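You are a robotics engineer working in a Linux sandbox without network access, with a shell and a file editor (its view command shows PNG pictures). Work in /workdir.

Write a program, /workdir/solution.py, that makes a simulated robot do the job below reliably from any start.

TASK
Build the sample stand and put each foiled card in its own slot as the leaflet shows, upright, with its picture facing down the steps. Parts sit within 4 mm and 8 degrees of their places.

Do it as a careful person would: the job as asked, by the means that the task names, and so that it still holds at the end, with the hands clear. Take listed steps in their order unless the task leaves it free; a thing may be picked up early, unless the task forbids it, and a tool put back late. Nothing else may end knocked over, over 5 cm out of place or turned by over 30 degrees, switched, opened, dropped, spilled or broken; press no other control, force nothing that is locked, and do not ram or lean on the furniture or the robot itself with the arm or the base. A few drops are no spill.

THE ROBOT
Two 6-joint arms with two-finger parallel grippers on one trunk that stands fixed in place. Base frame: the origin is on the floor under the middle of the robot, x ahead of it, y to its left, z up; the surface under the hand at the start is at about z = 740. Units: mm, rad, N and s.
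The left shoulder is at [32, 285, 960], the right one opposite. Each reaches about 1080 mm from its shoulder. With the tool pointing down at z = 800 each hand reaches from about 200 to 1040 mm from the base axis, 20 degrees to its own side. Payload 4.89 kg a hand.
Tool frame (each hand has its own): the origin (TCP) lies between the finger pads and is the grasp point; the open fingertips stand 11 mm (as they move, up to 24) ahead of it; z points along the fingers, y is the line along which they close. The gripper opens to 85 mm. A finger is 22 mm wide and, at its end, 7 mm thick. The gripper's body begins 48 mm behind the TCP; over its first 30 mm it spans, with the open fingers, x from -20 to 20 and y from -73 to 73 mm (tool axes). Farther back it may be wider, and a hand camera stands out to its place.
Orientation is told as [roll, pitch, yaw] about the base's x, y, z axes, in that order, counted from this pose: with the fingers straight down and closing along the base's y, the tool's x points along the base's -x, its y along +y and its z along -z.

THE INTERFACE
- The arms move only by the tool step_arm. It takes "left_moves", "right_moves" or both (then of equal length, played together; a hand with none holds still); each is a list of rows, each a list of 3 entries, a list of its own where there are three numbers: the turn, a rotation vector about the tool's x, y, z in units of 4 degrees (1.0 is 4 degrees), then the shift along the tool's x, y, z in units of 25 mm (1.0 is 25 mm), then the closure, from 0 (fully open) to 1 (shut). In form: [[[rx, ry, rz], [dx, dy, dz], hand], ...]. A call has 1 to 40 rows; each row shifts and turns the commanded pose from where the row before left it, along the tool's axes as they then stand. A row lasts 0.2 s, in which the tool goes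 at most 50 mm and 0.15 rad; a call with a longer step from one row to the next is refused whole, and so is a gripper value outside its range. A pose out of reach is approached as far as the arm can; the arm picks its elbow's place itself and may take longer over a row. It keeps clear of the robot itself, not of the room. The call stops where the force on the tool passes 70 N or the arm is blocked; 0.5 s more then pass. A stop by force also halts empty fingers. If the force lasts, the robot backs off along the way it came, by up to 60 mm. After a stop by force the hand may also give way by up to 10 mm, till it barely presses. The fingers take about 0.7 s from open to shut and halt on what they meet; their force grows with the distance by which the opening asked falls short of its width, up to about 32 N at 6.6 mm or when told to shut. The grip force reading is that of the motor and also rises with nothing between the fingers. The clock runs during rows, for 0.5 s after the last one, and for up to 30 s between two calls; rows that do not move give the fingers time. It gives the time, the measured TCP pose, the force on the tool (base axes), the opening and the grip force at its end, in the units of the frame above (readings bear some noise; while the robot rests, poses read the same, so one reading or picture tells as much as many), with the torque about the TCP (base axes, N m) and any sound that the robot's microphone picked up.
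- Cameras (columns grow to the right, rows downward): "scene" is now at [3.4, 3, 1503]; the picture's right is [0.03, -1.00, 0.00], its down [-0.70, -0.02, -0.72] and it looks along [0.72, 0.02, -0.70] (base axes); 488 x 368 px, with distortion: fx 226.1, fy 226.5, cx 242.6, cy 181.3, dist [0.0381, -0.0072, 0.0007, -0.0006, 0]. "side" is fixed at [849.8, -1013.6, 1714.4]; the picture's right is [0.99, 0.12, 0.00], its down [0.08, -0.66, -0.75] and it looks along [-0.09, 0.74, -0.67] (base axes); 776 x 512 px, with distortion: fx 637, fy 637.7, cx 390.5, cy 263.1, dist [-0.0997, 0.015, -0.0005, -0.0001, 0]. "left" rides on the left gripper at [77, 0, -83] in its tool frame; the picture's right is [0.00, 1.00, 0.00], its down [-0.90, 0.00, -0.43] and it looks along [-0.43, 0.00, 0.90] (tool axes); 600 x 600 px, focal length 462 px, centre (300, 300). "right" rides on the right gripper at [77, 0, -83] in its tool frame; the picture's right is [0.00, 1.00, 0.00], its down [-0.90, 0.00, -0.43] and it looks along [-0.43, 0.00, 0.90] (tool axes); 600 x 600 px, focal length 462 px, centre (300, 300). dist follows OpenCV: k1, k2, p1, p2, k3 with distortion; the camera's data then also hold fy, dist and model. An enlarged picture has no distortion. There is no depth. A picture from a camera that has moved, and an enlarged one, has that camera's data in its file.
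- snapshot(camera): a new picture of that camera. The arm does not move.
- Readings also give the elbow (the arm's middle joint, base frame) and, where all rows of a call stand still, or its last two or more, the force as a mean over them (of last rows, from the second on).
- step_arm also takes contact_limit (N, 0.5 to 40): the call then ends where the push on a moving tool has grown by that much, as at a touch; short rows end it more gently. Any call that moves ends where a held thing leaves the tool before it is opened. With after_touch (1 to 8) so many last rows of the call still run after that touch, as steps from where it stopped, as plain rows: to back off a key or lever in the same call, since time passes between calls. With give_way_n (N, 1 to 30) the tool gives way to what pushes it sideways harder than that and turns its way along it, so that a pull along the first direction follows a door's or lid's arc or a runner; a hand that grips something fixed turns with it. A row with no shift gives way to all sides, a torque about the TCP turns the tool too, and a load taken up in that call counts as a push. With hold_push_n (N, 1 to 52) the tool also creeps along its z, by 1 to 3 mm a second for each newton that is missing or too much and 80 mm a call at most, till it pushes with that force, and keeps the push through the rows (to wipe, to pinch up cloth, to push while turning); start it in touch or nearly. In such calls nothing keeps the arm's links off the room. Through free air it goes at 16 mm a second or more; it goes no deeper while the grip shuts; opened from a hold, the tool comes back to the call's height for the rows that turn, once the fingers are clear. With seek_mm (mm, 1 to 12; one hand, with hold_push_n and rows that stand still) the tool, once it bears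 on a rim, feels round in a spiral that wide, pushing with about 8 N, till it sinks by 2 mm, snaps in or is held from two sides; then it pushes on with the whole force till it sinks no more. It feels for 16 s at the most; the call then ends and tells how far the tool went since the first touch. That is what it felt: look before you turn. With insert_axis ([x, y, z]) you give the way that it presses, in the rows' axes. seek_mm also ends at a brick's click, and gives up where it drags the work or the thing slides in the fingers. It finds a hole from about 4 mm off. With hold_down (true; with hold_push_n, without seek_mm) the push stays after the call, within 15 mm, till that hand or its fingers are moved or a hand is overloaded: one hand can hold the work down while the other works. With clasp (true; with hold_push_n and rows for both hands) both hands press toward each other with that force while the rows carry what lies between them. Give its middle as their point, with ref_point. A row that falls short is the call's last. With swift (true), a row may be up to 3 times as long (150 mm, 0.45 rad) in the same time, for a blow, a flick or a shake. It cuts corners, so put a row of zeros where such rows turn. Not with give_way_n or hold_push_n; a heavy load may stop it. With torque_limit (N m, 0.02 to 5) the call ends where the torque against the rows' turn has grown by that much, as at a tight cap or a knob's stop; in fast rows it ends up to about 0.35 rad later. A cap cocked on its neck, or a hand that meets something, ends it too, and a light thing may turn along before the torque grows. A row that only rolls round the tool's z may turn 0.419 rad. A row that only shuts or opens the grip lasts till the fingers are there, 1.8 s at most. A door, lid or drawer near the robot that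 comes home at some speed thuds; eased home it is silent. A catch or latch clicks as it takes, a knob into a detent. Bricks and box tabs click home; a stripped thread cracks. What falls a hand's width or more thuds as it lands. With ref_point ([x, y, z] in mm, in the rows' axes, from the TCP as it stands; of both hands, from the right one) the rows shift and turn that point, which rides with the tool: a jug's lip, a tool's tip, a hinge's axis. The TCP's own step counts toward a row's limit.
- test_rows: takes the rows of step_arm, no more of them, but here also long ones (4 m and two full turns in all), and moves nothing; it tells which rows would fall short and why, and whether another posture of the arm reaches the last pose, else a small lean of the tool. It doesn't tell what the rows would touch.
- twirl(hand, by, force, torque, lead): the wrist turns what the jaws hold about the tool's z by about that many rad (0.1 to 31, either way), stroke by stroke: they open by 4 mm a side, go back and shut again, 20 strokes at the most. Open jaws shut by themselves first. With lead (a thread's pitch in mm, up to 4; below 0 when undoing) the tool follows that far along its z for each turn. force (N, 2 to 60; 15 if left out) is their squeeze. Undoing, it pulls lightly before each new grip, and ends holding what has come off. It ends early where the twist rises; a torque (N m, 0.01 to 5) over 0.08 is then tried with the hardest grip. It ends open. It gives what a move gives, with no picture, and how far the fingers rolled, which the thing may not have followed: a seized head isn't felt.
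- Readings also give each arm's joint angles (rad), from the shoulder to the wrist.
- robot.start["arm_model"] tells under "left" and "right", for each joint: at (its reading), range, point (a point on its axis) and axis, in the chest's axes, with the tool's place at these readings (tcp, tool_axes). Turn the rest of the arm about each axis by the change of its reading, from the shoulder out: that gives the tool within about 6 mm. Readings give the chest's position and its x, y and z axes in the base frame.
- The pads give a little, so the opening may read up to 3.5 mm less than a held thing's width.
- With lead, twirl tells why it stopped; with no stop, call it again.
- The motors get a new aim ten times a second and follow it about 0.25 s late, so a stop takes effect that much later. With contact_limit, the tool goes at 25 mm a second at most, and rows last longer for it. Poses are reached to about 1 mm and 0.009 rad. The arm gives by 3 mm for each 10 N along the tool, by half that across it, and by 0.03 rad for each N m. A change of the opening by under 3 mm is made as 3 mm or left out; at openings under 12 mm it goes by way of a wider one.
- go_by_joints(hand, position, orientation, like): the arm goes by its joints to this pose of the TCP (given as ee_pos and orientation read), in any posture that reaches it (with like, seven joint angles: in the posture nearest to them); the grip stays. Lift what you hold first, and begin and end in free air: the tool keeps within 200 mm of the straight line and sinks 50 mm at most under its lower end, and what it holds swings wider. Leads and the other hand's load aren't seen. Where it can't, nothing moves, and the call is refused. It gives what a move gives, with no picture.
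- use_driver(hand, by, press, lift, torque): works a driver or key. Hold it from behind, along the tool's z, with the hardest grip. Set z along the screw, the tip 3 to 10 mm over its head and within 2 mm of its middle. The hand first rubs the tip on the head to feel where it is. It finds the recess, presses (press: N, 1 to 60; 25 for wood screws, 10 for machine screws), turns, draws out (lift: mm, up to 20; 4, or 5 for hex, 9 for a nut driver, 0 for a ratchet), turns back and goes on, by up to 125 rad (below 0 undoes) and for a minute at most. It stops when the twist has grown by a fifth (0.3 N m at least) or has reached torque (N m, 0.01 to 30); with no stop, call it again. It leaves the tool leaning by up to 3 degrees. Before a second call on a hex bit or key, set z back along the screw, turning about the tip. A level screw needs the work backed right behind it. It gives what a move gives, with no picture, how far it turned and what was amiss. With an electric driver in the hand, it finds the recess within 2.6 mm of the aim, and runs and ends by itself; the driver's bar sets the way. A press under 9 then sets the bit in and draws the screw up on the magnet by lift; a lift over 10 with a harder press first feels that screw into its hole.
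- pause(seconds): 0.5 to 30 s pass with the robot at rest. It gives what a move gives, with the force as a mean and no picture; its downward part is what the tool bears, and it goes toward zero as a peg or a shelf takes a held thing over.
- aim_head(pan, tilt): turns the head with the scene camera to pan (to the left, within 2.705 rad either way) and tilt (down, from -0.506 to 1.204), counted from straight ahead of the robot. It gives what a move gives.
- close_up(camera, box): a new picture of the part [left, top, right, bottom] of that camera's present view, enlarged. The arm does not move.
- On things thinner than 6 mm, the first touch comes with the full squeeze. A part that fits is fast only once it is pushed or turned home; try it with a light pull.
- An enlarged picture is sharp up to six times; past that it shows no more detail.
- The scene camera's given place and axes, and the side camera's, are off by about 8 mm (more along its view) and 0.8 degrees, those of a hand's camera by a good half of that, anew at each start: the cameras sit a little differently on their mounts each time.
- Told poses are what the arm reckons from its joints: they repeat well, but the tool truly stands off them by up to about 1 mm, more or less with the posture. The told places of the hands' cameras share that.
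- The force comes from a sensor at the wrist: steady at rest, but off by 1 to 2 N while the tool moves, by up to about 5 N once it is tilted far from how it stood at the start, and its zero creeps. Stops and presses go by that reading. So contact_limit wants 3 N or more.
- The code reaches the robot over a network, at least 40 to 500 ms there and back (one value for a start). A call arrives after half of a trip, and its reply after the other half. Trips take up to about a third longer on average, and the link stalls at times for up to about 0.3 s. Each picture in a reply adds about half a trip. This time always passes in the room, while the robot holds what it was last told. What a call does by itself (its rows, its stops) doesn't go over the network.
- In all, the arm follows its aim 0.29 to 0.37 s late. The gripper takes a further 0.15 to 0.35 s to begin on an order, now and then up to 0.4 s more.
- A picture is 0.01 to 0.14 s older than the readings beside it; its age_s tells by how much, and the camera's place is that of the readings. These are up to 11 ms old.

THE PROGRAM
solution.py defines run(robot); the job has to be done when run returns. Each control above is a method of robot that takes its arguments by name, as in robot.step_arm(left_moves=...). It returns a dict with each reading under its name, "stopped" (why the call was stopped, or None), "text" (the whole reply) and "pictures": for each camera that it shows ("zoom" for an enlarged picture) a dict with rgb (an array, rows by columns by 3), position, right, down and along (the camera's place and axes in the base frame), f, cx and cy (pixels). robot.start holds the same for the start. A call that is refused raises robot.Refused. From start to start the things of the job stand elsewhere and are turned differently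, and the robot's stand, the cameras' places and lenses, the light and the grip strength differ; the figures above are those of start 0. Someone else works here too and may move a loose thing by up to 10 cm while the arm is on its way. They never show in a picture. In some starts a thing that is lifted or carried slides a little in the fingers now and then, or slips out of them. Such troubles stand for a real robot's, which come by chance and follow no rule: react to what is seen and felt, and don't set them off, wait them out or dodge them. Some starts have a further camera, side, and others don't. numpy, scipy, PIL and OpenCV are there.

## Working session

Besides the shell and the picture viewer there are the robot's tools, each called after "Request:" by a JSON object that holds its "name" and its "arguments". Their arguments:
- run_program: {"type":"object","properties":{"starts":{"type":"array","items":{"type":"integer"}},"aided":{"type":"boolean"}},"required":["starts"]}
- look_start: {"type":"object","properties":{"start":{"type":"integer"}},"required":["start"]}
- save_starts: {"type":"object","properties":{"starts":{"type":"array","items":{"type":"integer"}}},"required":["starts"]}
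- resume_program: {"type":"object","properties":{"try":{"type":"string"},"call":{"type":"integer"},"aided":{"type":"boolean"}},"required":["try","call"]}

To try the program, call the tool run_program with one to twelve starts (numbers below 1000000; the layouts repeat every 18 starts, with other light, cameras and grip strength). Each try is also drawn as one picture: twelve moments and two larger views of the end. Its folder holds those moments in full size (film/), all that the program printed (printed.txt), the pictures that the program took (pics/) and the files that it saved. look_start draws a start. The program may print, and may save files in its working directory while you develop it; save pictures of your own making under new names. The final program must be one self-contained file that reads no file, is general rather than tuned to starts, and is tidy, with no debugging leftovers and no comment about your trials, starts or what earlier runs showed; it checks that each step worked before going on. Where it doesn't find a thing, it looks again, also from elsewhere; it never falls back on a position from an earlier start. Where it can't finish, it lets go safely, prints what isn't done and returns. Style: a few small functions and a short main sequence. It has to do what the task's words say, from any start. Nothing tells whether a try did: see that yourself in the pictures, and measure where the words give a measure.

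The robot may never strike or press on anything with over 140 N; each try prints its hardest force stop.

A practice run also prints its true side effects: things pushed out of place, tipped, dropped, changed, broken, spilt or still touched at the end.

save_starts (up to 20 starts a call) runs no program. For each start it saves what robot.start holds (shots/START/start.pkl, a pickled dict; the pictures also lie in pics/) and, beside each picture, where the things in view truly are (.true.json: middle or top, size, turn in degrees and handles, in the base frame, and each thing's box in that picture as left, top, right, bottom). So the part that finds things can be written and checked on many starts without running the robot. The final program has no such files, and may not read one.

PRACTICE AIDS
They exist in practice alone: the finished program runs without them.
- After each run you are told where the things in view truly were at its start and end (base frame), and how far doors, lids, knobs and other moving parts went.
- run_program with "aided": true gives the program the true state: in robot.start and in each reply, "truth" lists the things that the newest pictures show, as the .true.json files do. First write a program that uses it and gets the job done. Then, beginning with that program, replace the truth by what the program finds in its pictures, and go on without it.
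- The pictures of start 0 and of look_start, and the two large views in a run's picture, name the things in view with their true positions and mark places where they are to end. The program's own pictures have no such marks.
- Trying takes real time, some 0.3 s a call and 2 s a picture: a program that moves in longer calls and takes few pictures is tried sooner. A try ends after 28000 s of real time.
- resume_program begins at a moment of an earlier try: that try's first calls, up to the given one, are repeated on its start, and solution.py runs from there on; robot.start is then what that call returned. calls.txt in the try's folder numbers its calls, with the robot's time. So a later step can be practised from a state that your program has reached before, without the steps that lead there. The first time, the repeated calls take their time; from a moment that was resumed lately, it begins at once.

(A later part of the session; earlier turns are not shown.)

View /workdir/pics/scenes.png

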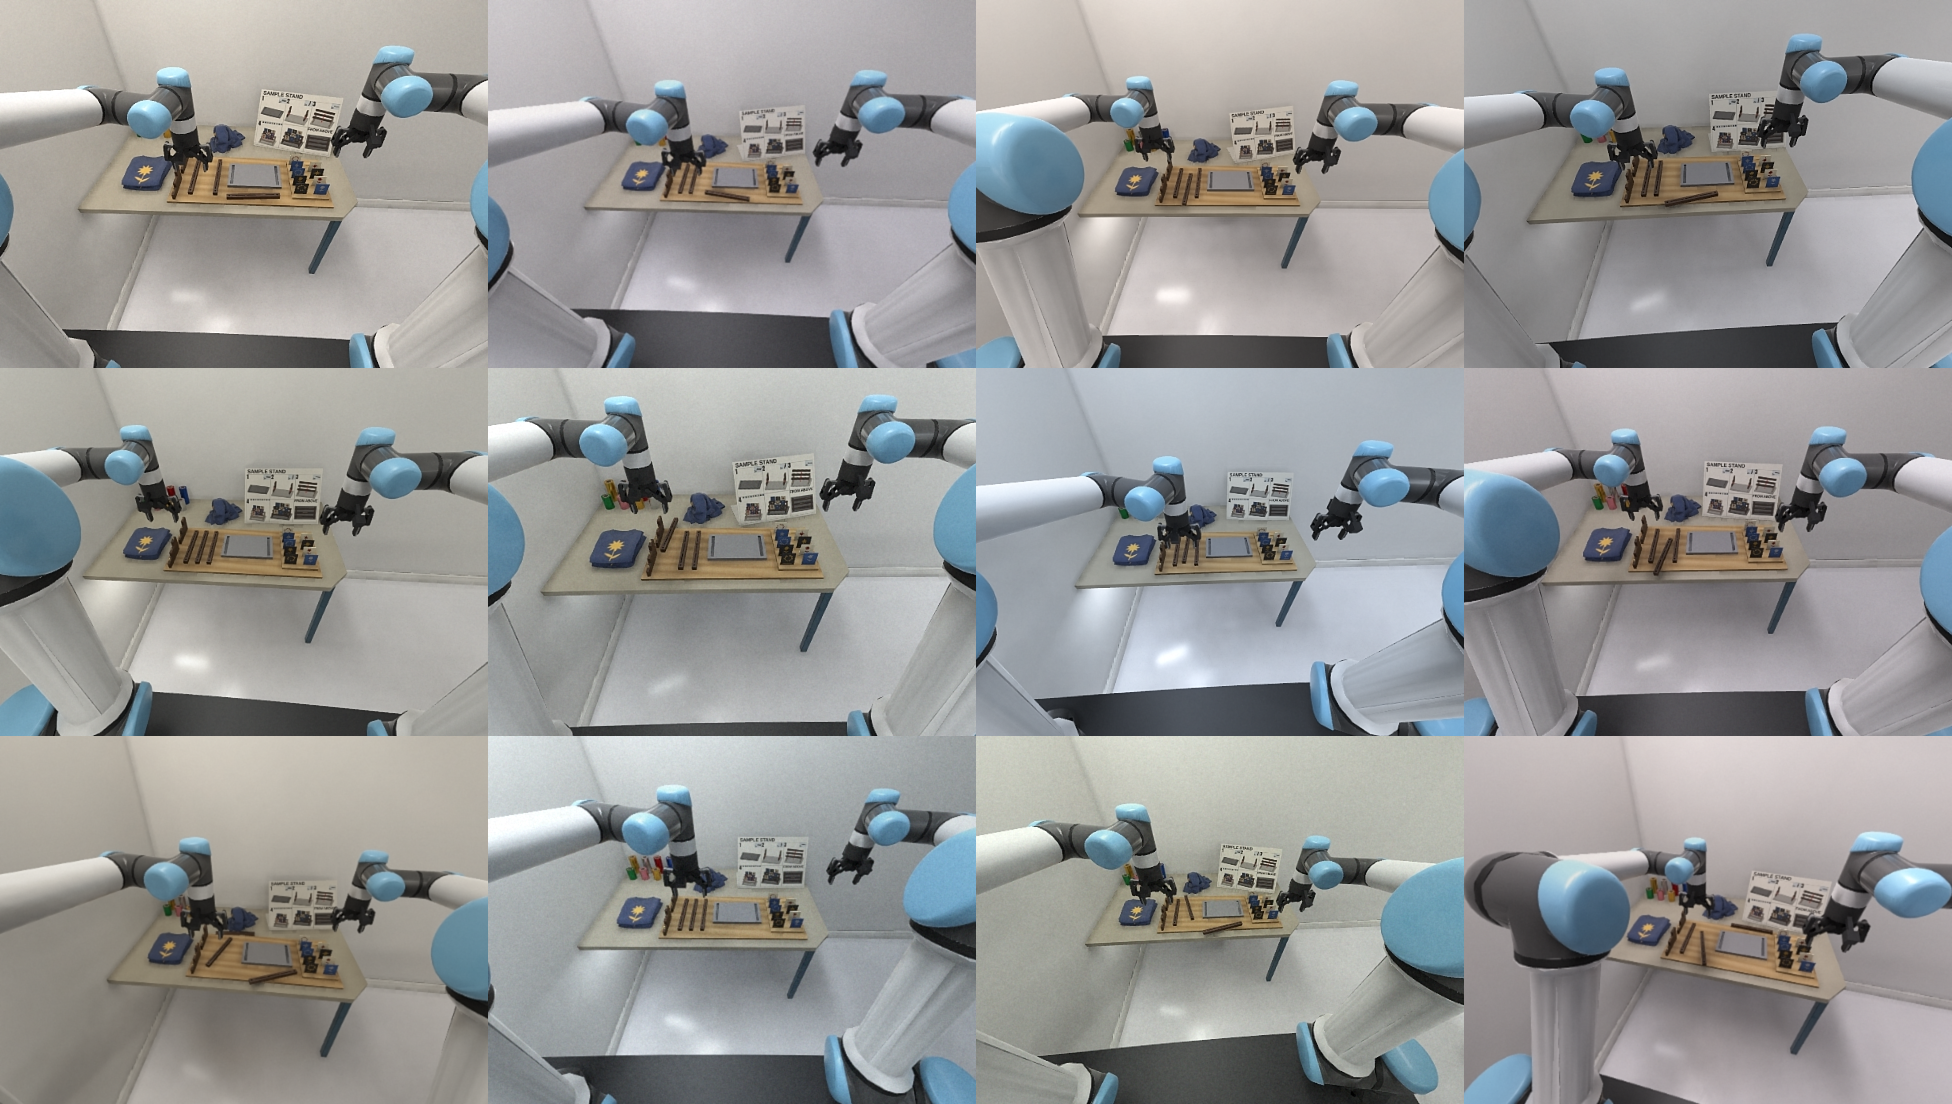

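```bash
cd /workdir; cat > lib0.py <<'E'
import numpy as np, cv2
from scipy.spatial.transform import Rotation as Rot
R0=np.diag([-1.,1,-1])
def ori(yaw=0,pitch=0,roll=0):
    return Rot.from_euler('xyz',[roll,pitch,yaw],degrees=True).as_matrix()@R0
class Arm:
    def __init__(s,robot,name):
        s.robot=robot;s.name=name;s.last=robot.start;s.sync(robot.start);s.grip=0
    def sync(s,r):
        s.p=np.array(r[s.name+'_ee_pos'],float);s.R=Rot.from_euler('xyz',r[s.name+'_orientation']).as_matrix()@R0
    def rows(s,p,R=None,step=40,grip=None,n=None):
        R=s.R if R is None else R
        if grip is not None: s.grip=grip
        p=np.array(p,float)
        rv=Rot.from_matrix(s.R.T@R).as_rotvec()
        n=n or max(1,int(np.ceil(max(np.linalg.norm(p-s.p)/step,np.linalg.norm(rv)/0.14))))
        out=[];Rc=s.R;d=(p-s.p)/n
        for i in range(n):
            out.append([(rv/n/np.radians(4)).tolist(),(Rc.T@d/25).tolist(),s.grip])
            Rc=Rc@Rot.from_rotvec(rv/n).as_matrix()
        s.p=p;s.R=R
        return out
    def go(s,p,R=None,step=40,grip=None,n=None,**k):
        rows=s.rows(p,R,step,grip,n)
        r=s.robot.step_arm(**{s.name+'_moves':rows},**k)
        s.last=r
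        print(s.name,'to',np.round(s.p,1),'got',r[s.name+'_ee_pos'],r[s.name+'_orientation'],'F',r[s.name+'_contact_force'],'w',r[s.name+'_gripper_width'],r['stopped'],list(r.get('pictures',{})),r['t'])
        return r
E
cat lib0.py > solution.py; cat >> solution.py <<'E'
def run(robot):
    L=Arm(robot,'left');Rr=Arm(robot,'right')
    r=robot.close_up(camera='scene',box=[250,80,350,165]); print(r['text'])
    r=Rr.go([820,-230,1000],ori(0,-25)); print(r['text'])
    r=robot.snapshot(camera='right'); print(r['text'])
    for b in ([0,0,300,300],[300,0,600,300],[0,300,300,600],[300,300,600,600],[150,150,450,450]):
        robot.close_up(camera='right',box=b)
    r=Rr.go([700,-290,920],ori(0,0))
    robot.snapshot(camera='right')
    r=Rr.go([760,-45,920],ori(0,0))
    robot.snapshot(camera='right')
    r=Rr.go([700,-390,1000],ori(0,0))
    r=L.go([760,230,920],ori(0,0))
    robot.snapshot(camera='left')
    r=L.go([800,250,900],ori(90,0))
    robot.snapshot(camera='left')
E
```

```text
(no output)
```

Request:
{"name": "run_program", "arguments": {"starts": [0], "aided": true}}

```text
start 0: the program ran to its end; ended at 19 s after 17 calls; force stops 0; side effects: none; picture: runs/002_start0/film.png
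truly, at the start (base frame, mm): stepped cheek middle [720.0, 305.0, 798.0], turned -90.0 degrees; stepped cheek middle [886.0, 305.0, 798.0], turned -90.0 degrees; card rail middle [803.0, 240.0, 761.0], turned 0.0 degrees; flower sample middle [753.0, -333.0, 789.0], turned -90.0 degrees; star sample middle [853.0, -247.0, 789.0], turned -90.0 degrees; wreath sample middle [703.0, -247.0, 789.0], turned -90.0 degrees; card rail middle [680.0, -39.0, 761.0], turned -86.0 degrees; star sample middle [803.0, -333.0, 789.0], turned -90.0 degrees; wreath sample middle [903.0, -247.0, 789.0], turned -90.0 degrees; flower sample middle [703.0, -333.0, 789.0], turned -90.0 degrees; card rail middle [803.0, 130.0, 761.0], turned 0.0 degrees; wreath sample middle [803.0, -247.0, 789.0], turned -90.0 degrees; flower sample middle [753.0, -247.0, 789.0], turned -90.0 degrees; star sample middle [853.0, -333.0, 789.0], turned -90.0 degrees; stand plinth middle [813.0, -45.0, 761.0], turned -90.0 degrees; work board middle [803.0, -25.0, 752.0], turned -90.0 degrees
truly, at the end (base frame, mm): stepped cheek middle [720.0, 305.0, 798.0], turned -90.0 degrees; stepped cheek middle [886.0, 305.0, 798.0], turned -90.0 degrees; card rail middle [803.0, 240.0, 761.0], turned 0.0 degrees; flower sample middle [753.0, -333.0, 789.0], turned -90.0 degrees; star sample middle [853.0, -247.0, 789.0], turned -90.0 degrees; wreath sample middle [703.0, -247.0, 789.0], turned -90.0 degrees; card rail middle [680.0, -39.0, 761.0], turned -86.0 degrees; star sample middle [803.0, -333.0, 789.0], turned -90.0 degrees; wreath sample middle [903.0, -247.0, 789.0], turned -90.0 degrees; flower sample middle [703.0, -333.0, 789.0], turned -90.0 degrees; card rail middle [803.0, 130.0, 761.0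], turned 0.0 degrees; wreath sample middle [803.0, -247.0, 789.0], turned -90.0 degrees; flower sample middle [753.0, -247.0, 789.0], turned -90.0 degrees; star sample middle [853.0, -333.0, 789.0], turned -90.0 degrees; folded blue t-shirt middle [824.0, 475.0, 771.0], turned -89.0 degrees; folded blue t-shirt middle [823.0, 466.0, 750.0], turned -91.0 degrees
4.42 times; it has an f, cx and cy of its own
right to [ 820. -230. 1000.] got [820.1, -229.5, 1000.5] [0.002, -0.434, -0.005] F [-0.8, 0.0, 2.2] w 85.2 None [] 2.5
t: 2.5
left_ee_pos: [570.0, 177.1, 1012.5]
left_orientation: [0.0, 0.0, 0.002]
left_contact_force: [0.5, -0.2, 0.3]
left_torque: [0.04, 0.06, 0.01]
left_gripper_width: 85.2
left_gripper_force: 0.0
left_joint angles: [0.206, 0.182, 0.0, 1.709, 1.892, 1.571, 0.208]
left_elbow: [134.1, 398.0, 1378.0]
right_ee_pos: [820.1, -229.5, 1000.5]
right_orientation: [0.002, -0.434, -0.005]
right_contact_force: [-0.8, 0.0, 2.2]
right_torque: [-0.02, 0.03, -0.02]
right_gripper_width: 85.2
right_gripper_force: 0.1
right_joint angles: [0.086, 0.538, 0.0, 1.417, 2.389, 1.607, 0.082]
right_elbow: [276.8, -394.8, 1325.0]
right joints allow a turn about the tool's z of: [2.967, -3.142]
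chest position: [-0.1, 0.0, 960.0]
chest axes: [[1.0, 0.0001, 0.0002], [-0.0001, 1.0, -0.0001], [-0.0002, 0.0001, 1.0]]
head pan, tilt: [0.033, 0.77]
taken
right to [ 700. -290.  920.] got [699.9, -290.2, 920.5] [-0.001, -0.002, -0.004] F [0.1, 0.3, -0.2] w 85.2 None [] 5.8
right to [760. -45. 920.] got [760.5, -45.3, 920.0] [-0.003, 0.0, -0.004] F [0.0, -0.2, 0.2] w 85.2 None [] 9.2
right to [ 700. -390. 1000.] got [700.2, -388.5, 1000.5] [-0.003, 0.0, -0.004] F [0.2, -0.3, -0.2] w 85.2 None [] 13.0
left to [760. 230. 920.] got [760.8, 230.2, 920.2] [-0.002, 0.002, 0.002] F [0.0, 0.0, 0.8] w 85.2 None [] 15.0
left to [800. 250. 900.] got [800.5, 250.4, 900.0] [0.002, 0.002, 1.575] F [0.2, 0.0, 0.5] w 85.2 None [] 18.5
```

```bash
cd /workdir; ls -R runs/002_start0; cat runs/002_start0/calls.txt; head -30 runs/002_start0/printed.txt
```

```text
runs/002_start0:
calls.txt
film
film.png
pics
printed.txt
solution.py

runs/002_start0/film:
00_0s.png
01_0s.png
02_6s.png
03_6s.png
04_6s.png
05_13s.png
06_13s.png
07_18s.png
08_18s.png
09_18s.png
10_19s.png
11_19s.png

runs/002_start0/pics:
000_left.json
000_left.png
000_right.json
000_right.png
000_scene.json
000_scene.png
000_side.json
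000_side.png
001_zoom.json
001_zoom.png
003_right.json
003_right.png
004_zoom.json
004_zoom.png
005_zoom.json
005_zoom.png
006_zoom.json
006_zoom.png
007_zoom.json
007_zoom.png
008_zoom.json
008_zoom.png
011_right.json
011_right.png
013_right.json
013_right.png
017_left.json
017_left.png
020_left.json
020_left.png
1 0.1 s close_up
2 2.5 s step_arm
3 2.7 s snapshot
4 3.0 s close_up
5 3.2 s close_up
6 3.5 s close_up
7 3.8 s close_up
8 4.1 s close_up
9 5.8 s step_arm
10 6.0 s snapshot
11 9.2 s step_arm
12 9.4 s snapshot
13 13.0 s step_arm
14 15.0 s step_arm
15 15.2 s snapshot
16 18.5 s step_arm
17 18.7 s snapshot
4.42 times; it has an f, cx and cy of its own
right to [ 820. -230. 1000.] got [820.1, -229.5, 1000.5] [0.002, -0.434, -0.005] F [-0.8, 0.0, 2.2] w 85.2 None [] 2.5
t: 2.5
left_ee_pos: [570.0, 177.1, 1012.5]
left_orientation: [0.0, 0.0, 0.002]
left_contact_force: [0.5, -0.2, 0.3]
left_torque: [0.04, 0.06, 0.01]
left_gripper_width: 85.2
left_gripper_force: 0.0
left_joint angles: [0.206, 0.182, 0.0, 1.709, 1.892, 1.571, 0.208]
left_elbow: [134.1, 398.0, 1378.0]
right_ee_pos: [820.1, -229.5, 1000.5]
right_orientation: [0.002, -0.434, -0.005]
right_contact_force: [-0.8, 0.0, 2.2]
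right_torque: [-0.02, 0.03, -0.02]
right_gripper_width: 85.2
right_gripper_force: 0.1
right_joint angles: [0.086, 0.538, 0.0, 1.417, 2.389, 1.607, 0.082]
right_elbow: [276.8, -394.8, 1325.0]
right joints allow a turn about the tool's z of: [2.967, -3.142]
chest position: [-0.1, 0.0, 960.0]
chest axes: [[1.0, 0.0001, 0.0002], [-0.0001, 1.0, -0.0001], [-0.0002, 0.0001, 1.0]]
head pan, tilt: [0.033, 0.77]
taken
right to [ 700. -290.  920.] got [699.9, -290.2, 920.5] [-0.001, -0.002, -0.004] F [0.1, 0.3, -0.2] w 85.2 None [] 5.8
right to [760. -45. 920.] got [760.5, -45.3, 920.0] [-0.003, 0.0, -0.004] F [0.0, -0.2, 0.2] w 85.2 None [] 9.2
right to [ 700. -390. 1000.] got [700.2, -388.5, 1000.5] [-0.003, 0.0, -0.004] F [0.2, -0.3, -0.2] w 85.2 None [] 13.0
left to [760. 230. 920.] got [760.8, 230.2, 920.2] [-0.002, 0.002, 0.002] F [0.0, 0.0, 0.8] w 85.2 None [] 15.0
left to [800. 250. 900.] got [800.5, 250.4, 900.0] [0.002, 0.002, 1.575] F [0.2, 0.0, 0.5] w 85.2 None [] 18.5
```

View /workdir/runs/002_start0/film.png

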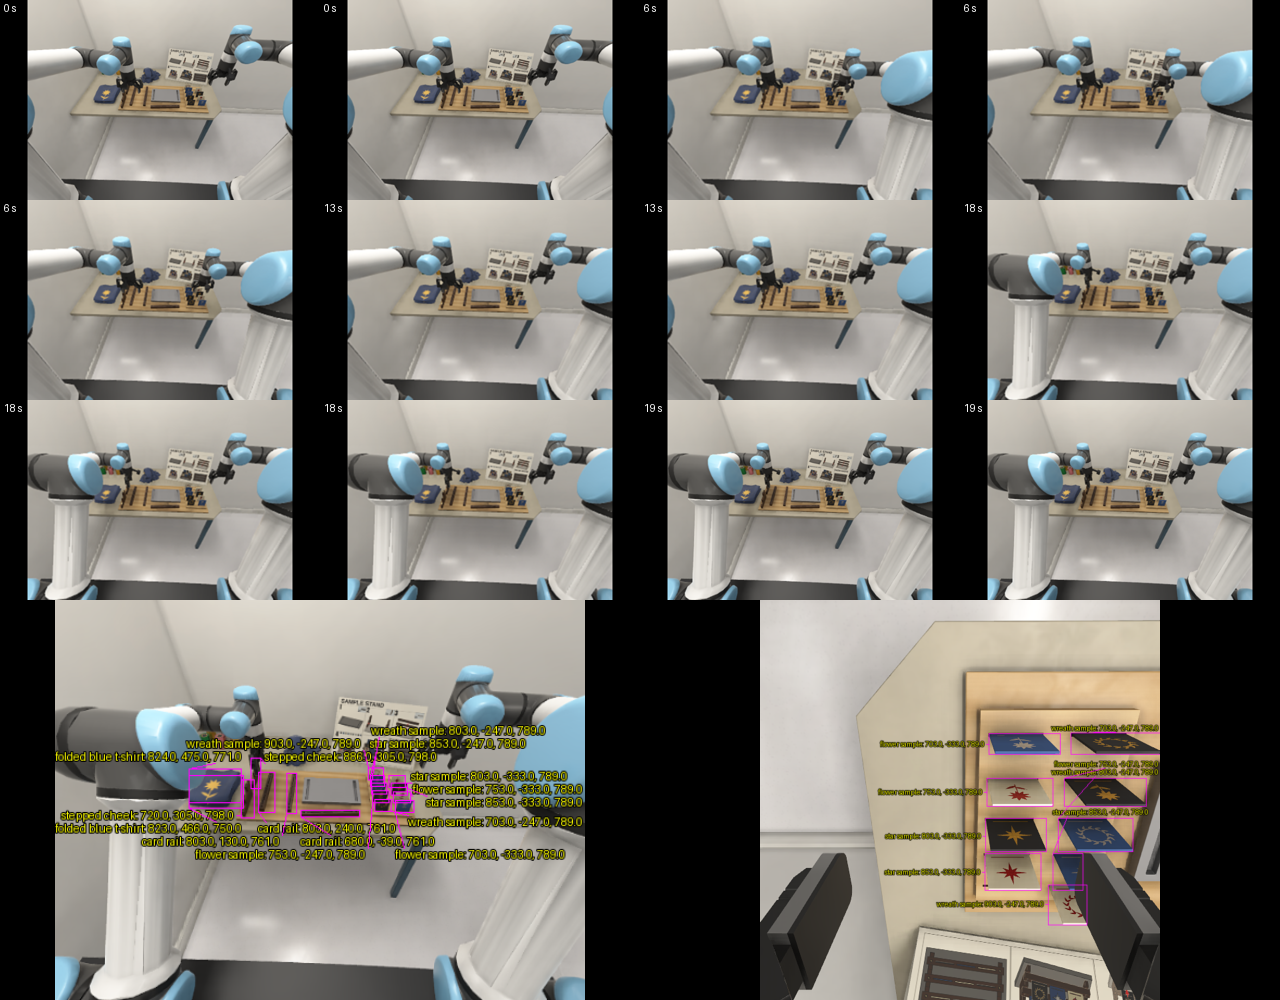

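View /workdir/runs/002_start0/pics/001_zoom.png

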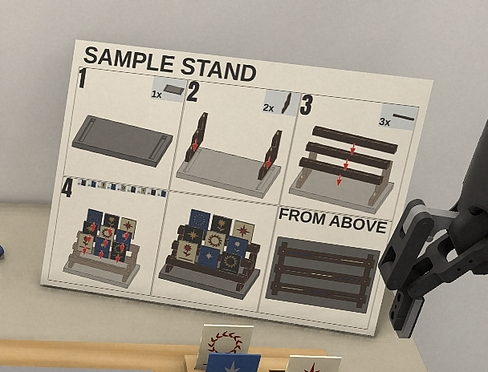

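View /workdir/runs/002_start0/pics/003_right.png

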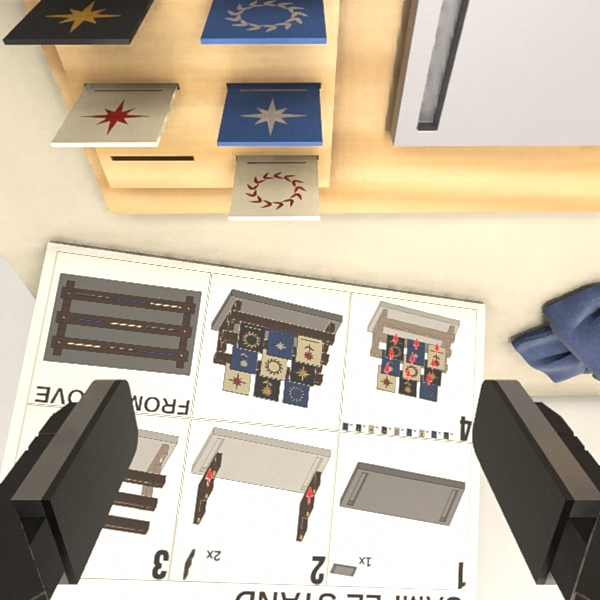

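View /workdir/runs/002_start0/pics/011_right.png

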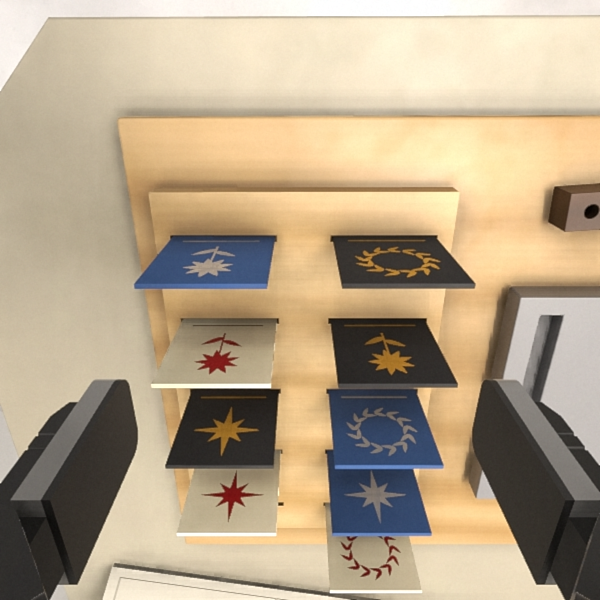

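View /workdir/runs/002_start0/pics/013_right.png

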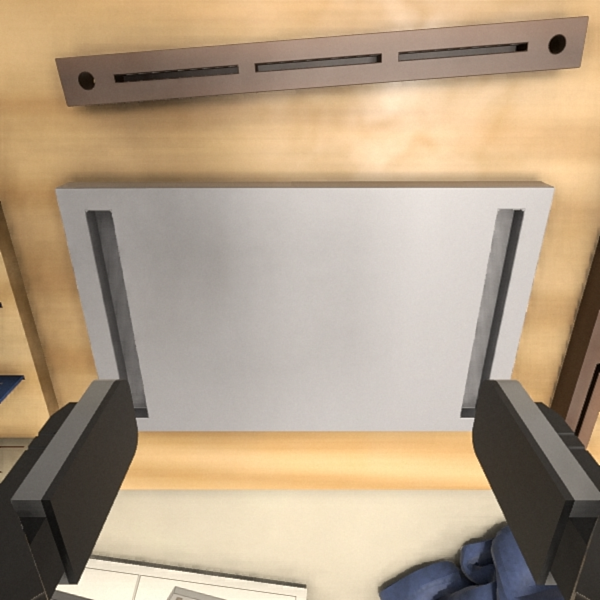

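View /workdir/runs/002_start0/pics/017_left.png

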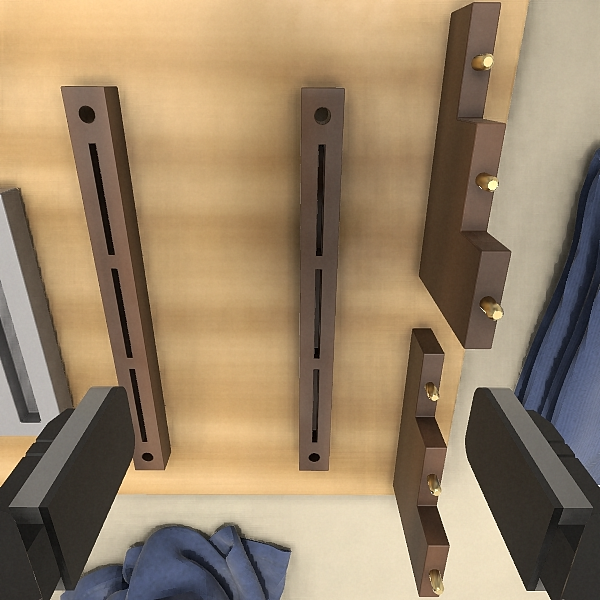

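View /workdir/runs/002_start0/pics/020_left.png

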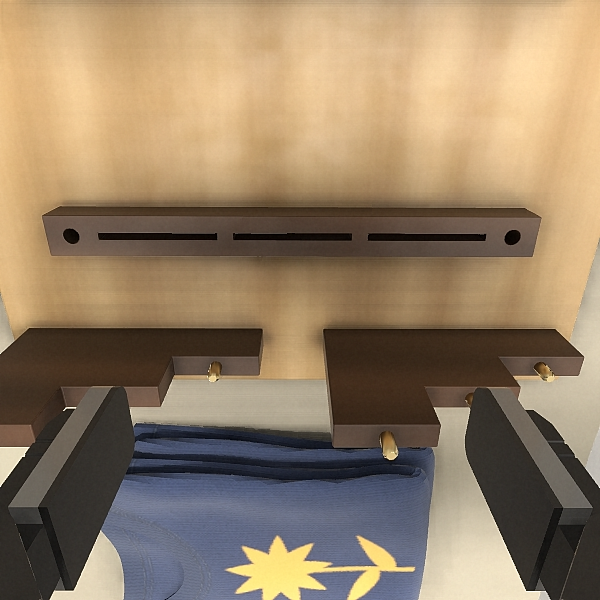

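```bash
cd /workdir; python3 -c "
from PIL import Image
im=Image.open('runs/002_start0/pics/008_zoom.png').rotate(180); print(im.size)
im.resize((1200,1200),Image.LANCZOS).save('pics/leaf.png')
"; cat runs/002_start0/pics/008_zoom.json
```

```text
(600, 600)
{"position": [715.2, -231.1, 1043.1], "right": [0.003, 1.0, 0.0024], "down": [0.634, -0.0038, 0.7733], "along": [0.7733, -0.0008, -0.634], "f": 923.0, "cx": 300.0, "cy": 300.0, "age_s": 0.028}
```

View /workdir/pics/leaf.png

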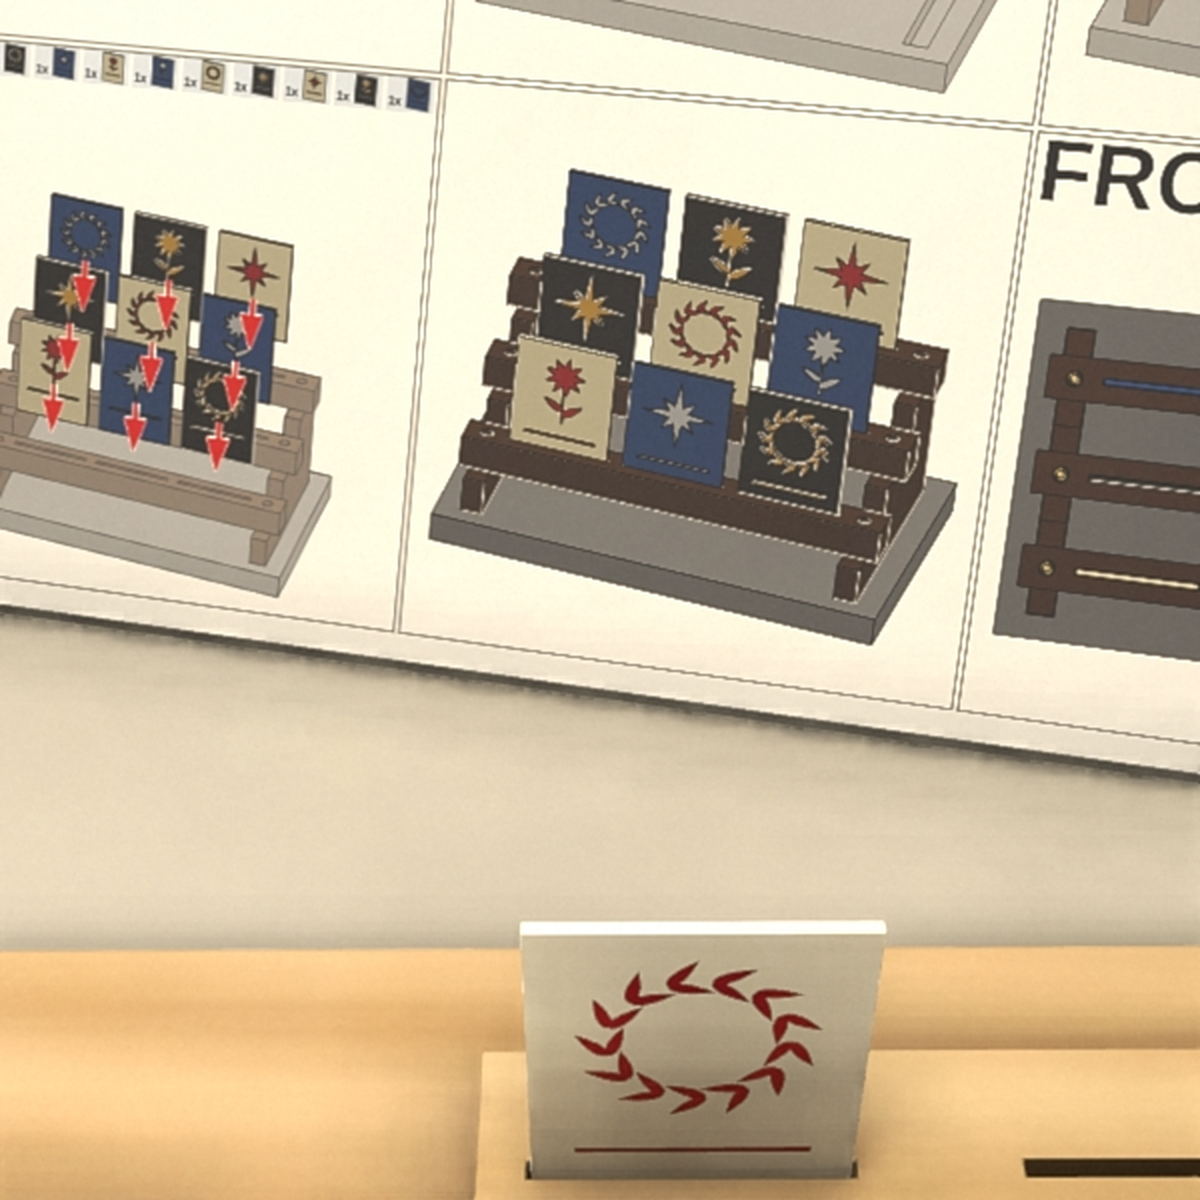

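```bash
cd /workdir; python3 -c "
from PIL import Image
for c,sz in (('right',(330,330)),('left',(330,330))):
    W=Image.new('RGB',(sz[0]*6,sz[1]*3))
    for i in range(18):
        W.paste(Image.open(f'shots/{i}/pics/000_{c}.png').resize(sz,Image.LANCZOS),(sz[0]*(i%6),sz[1]*(i//6)))
    W.save(f'pics/{c}s.png')
"
```

```text
(no output)
```

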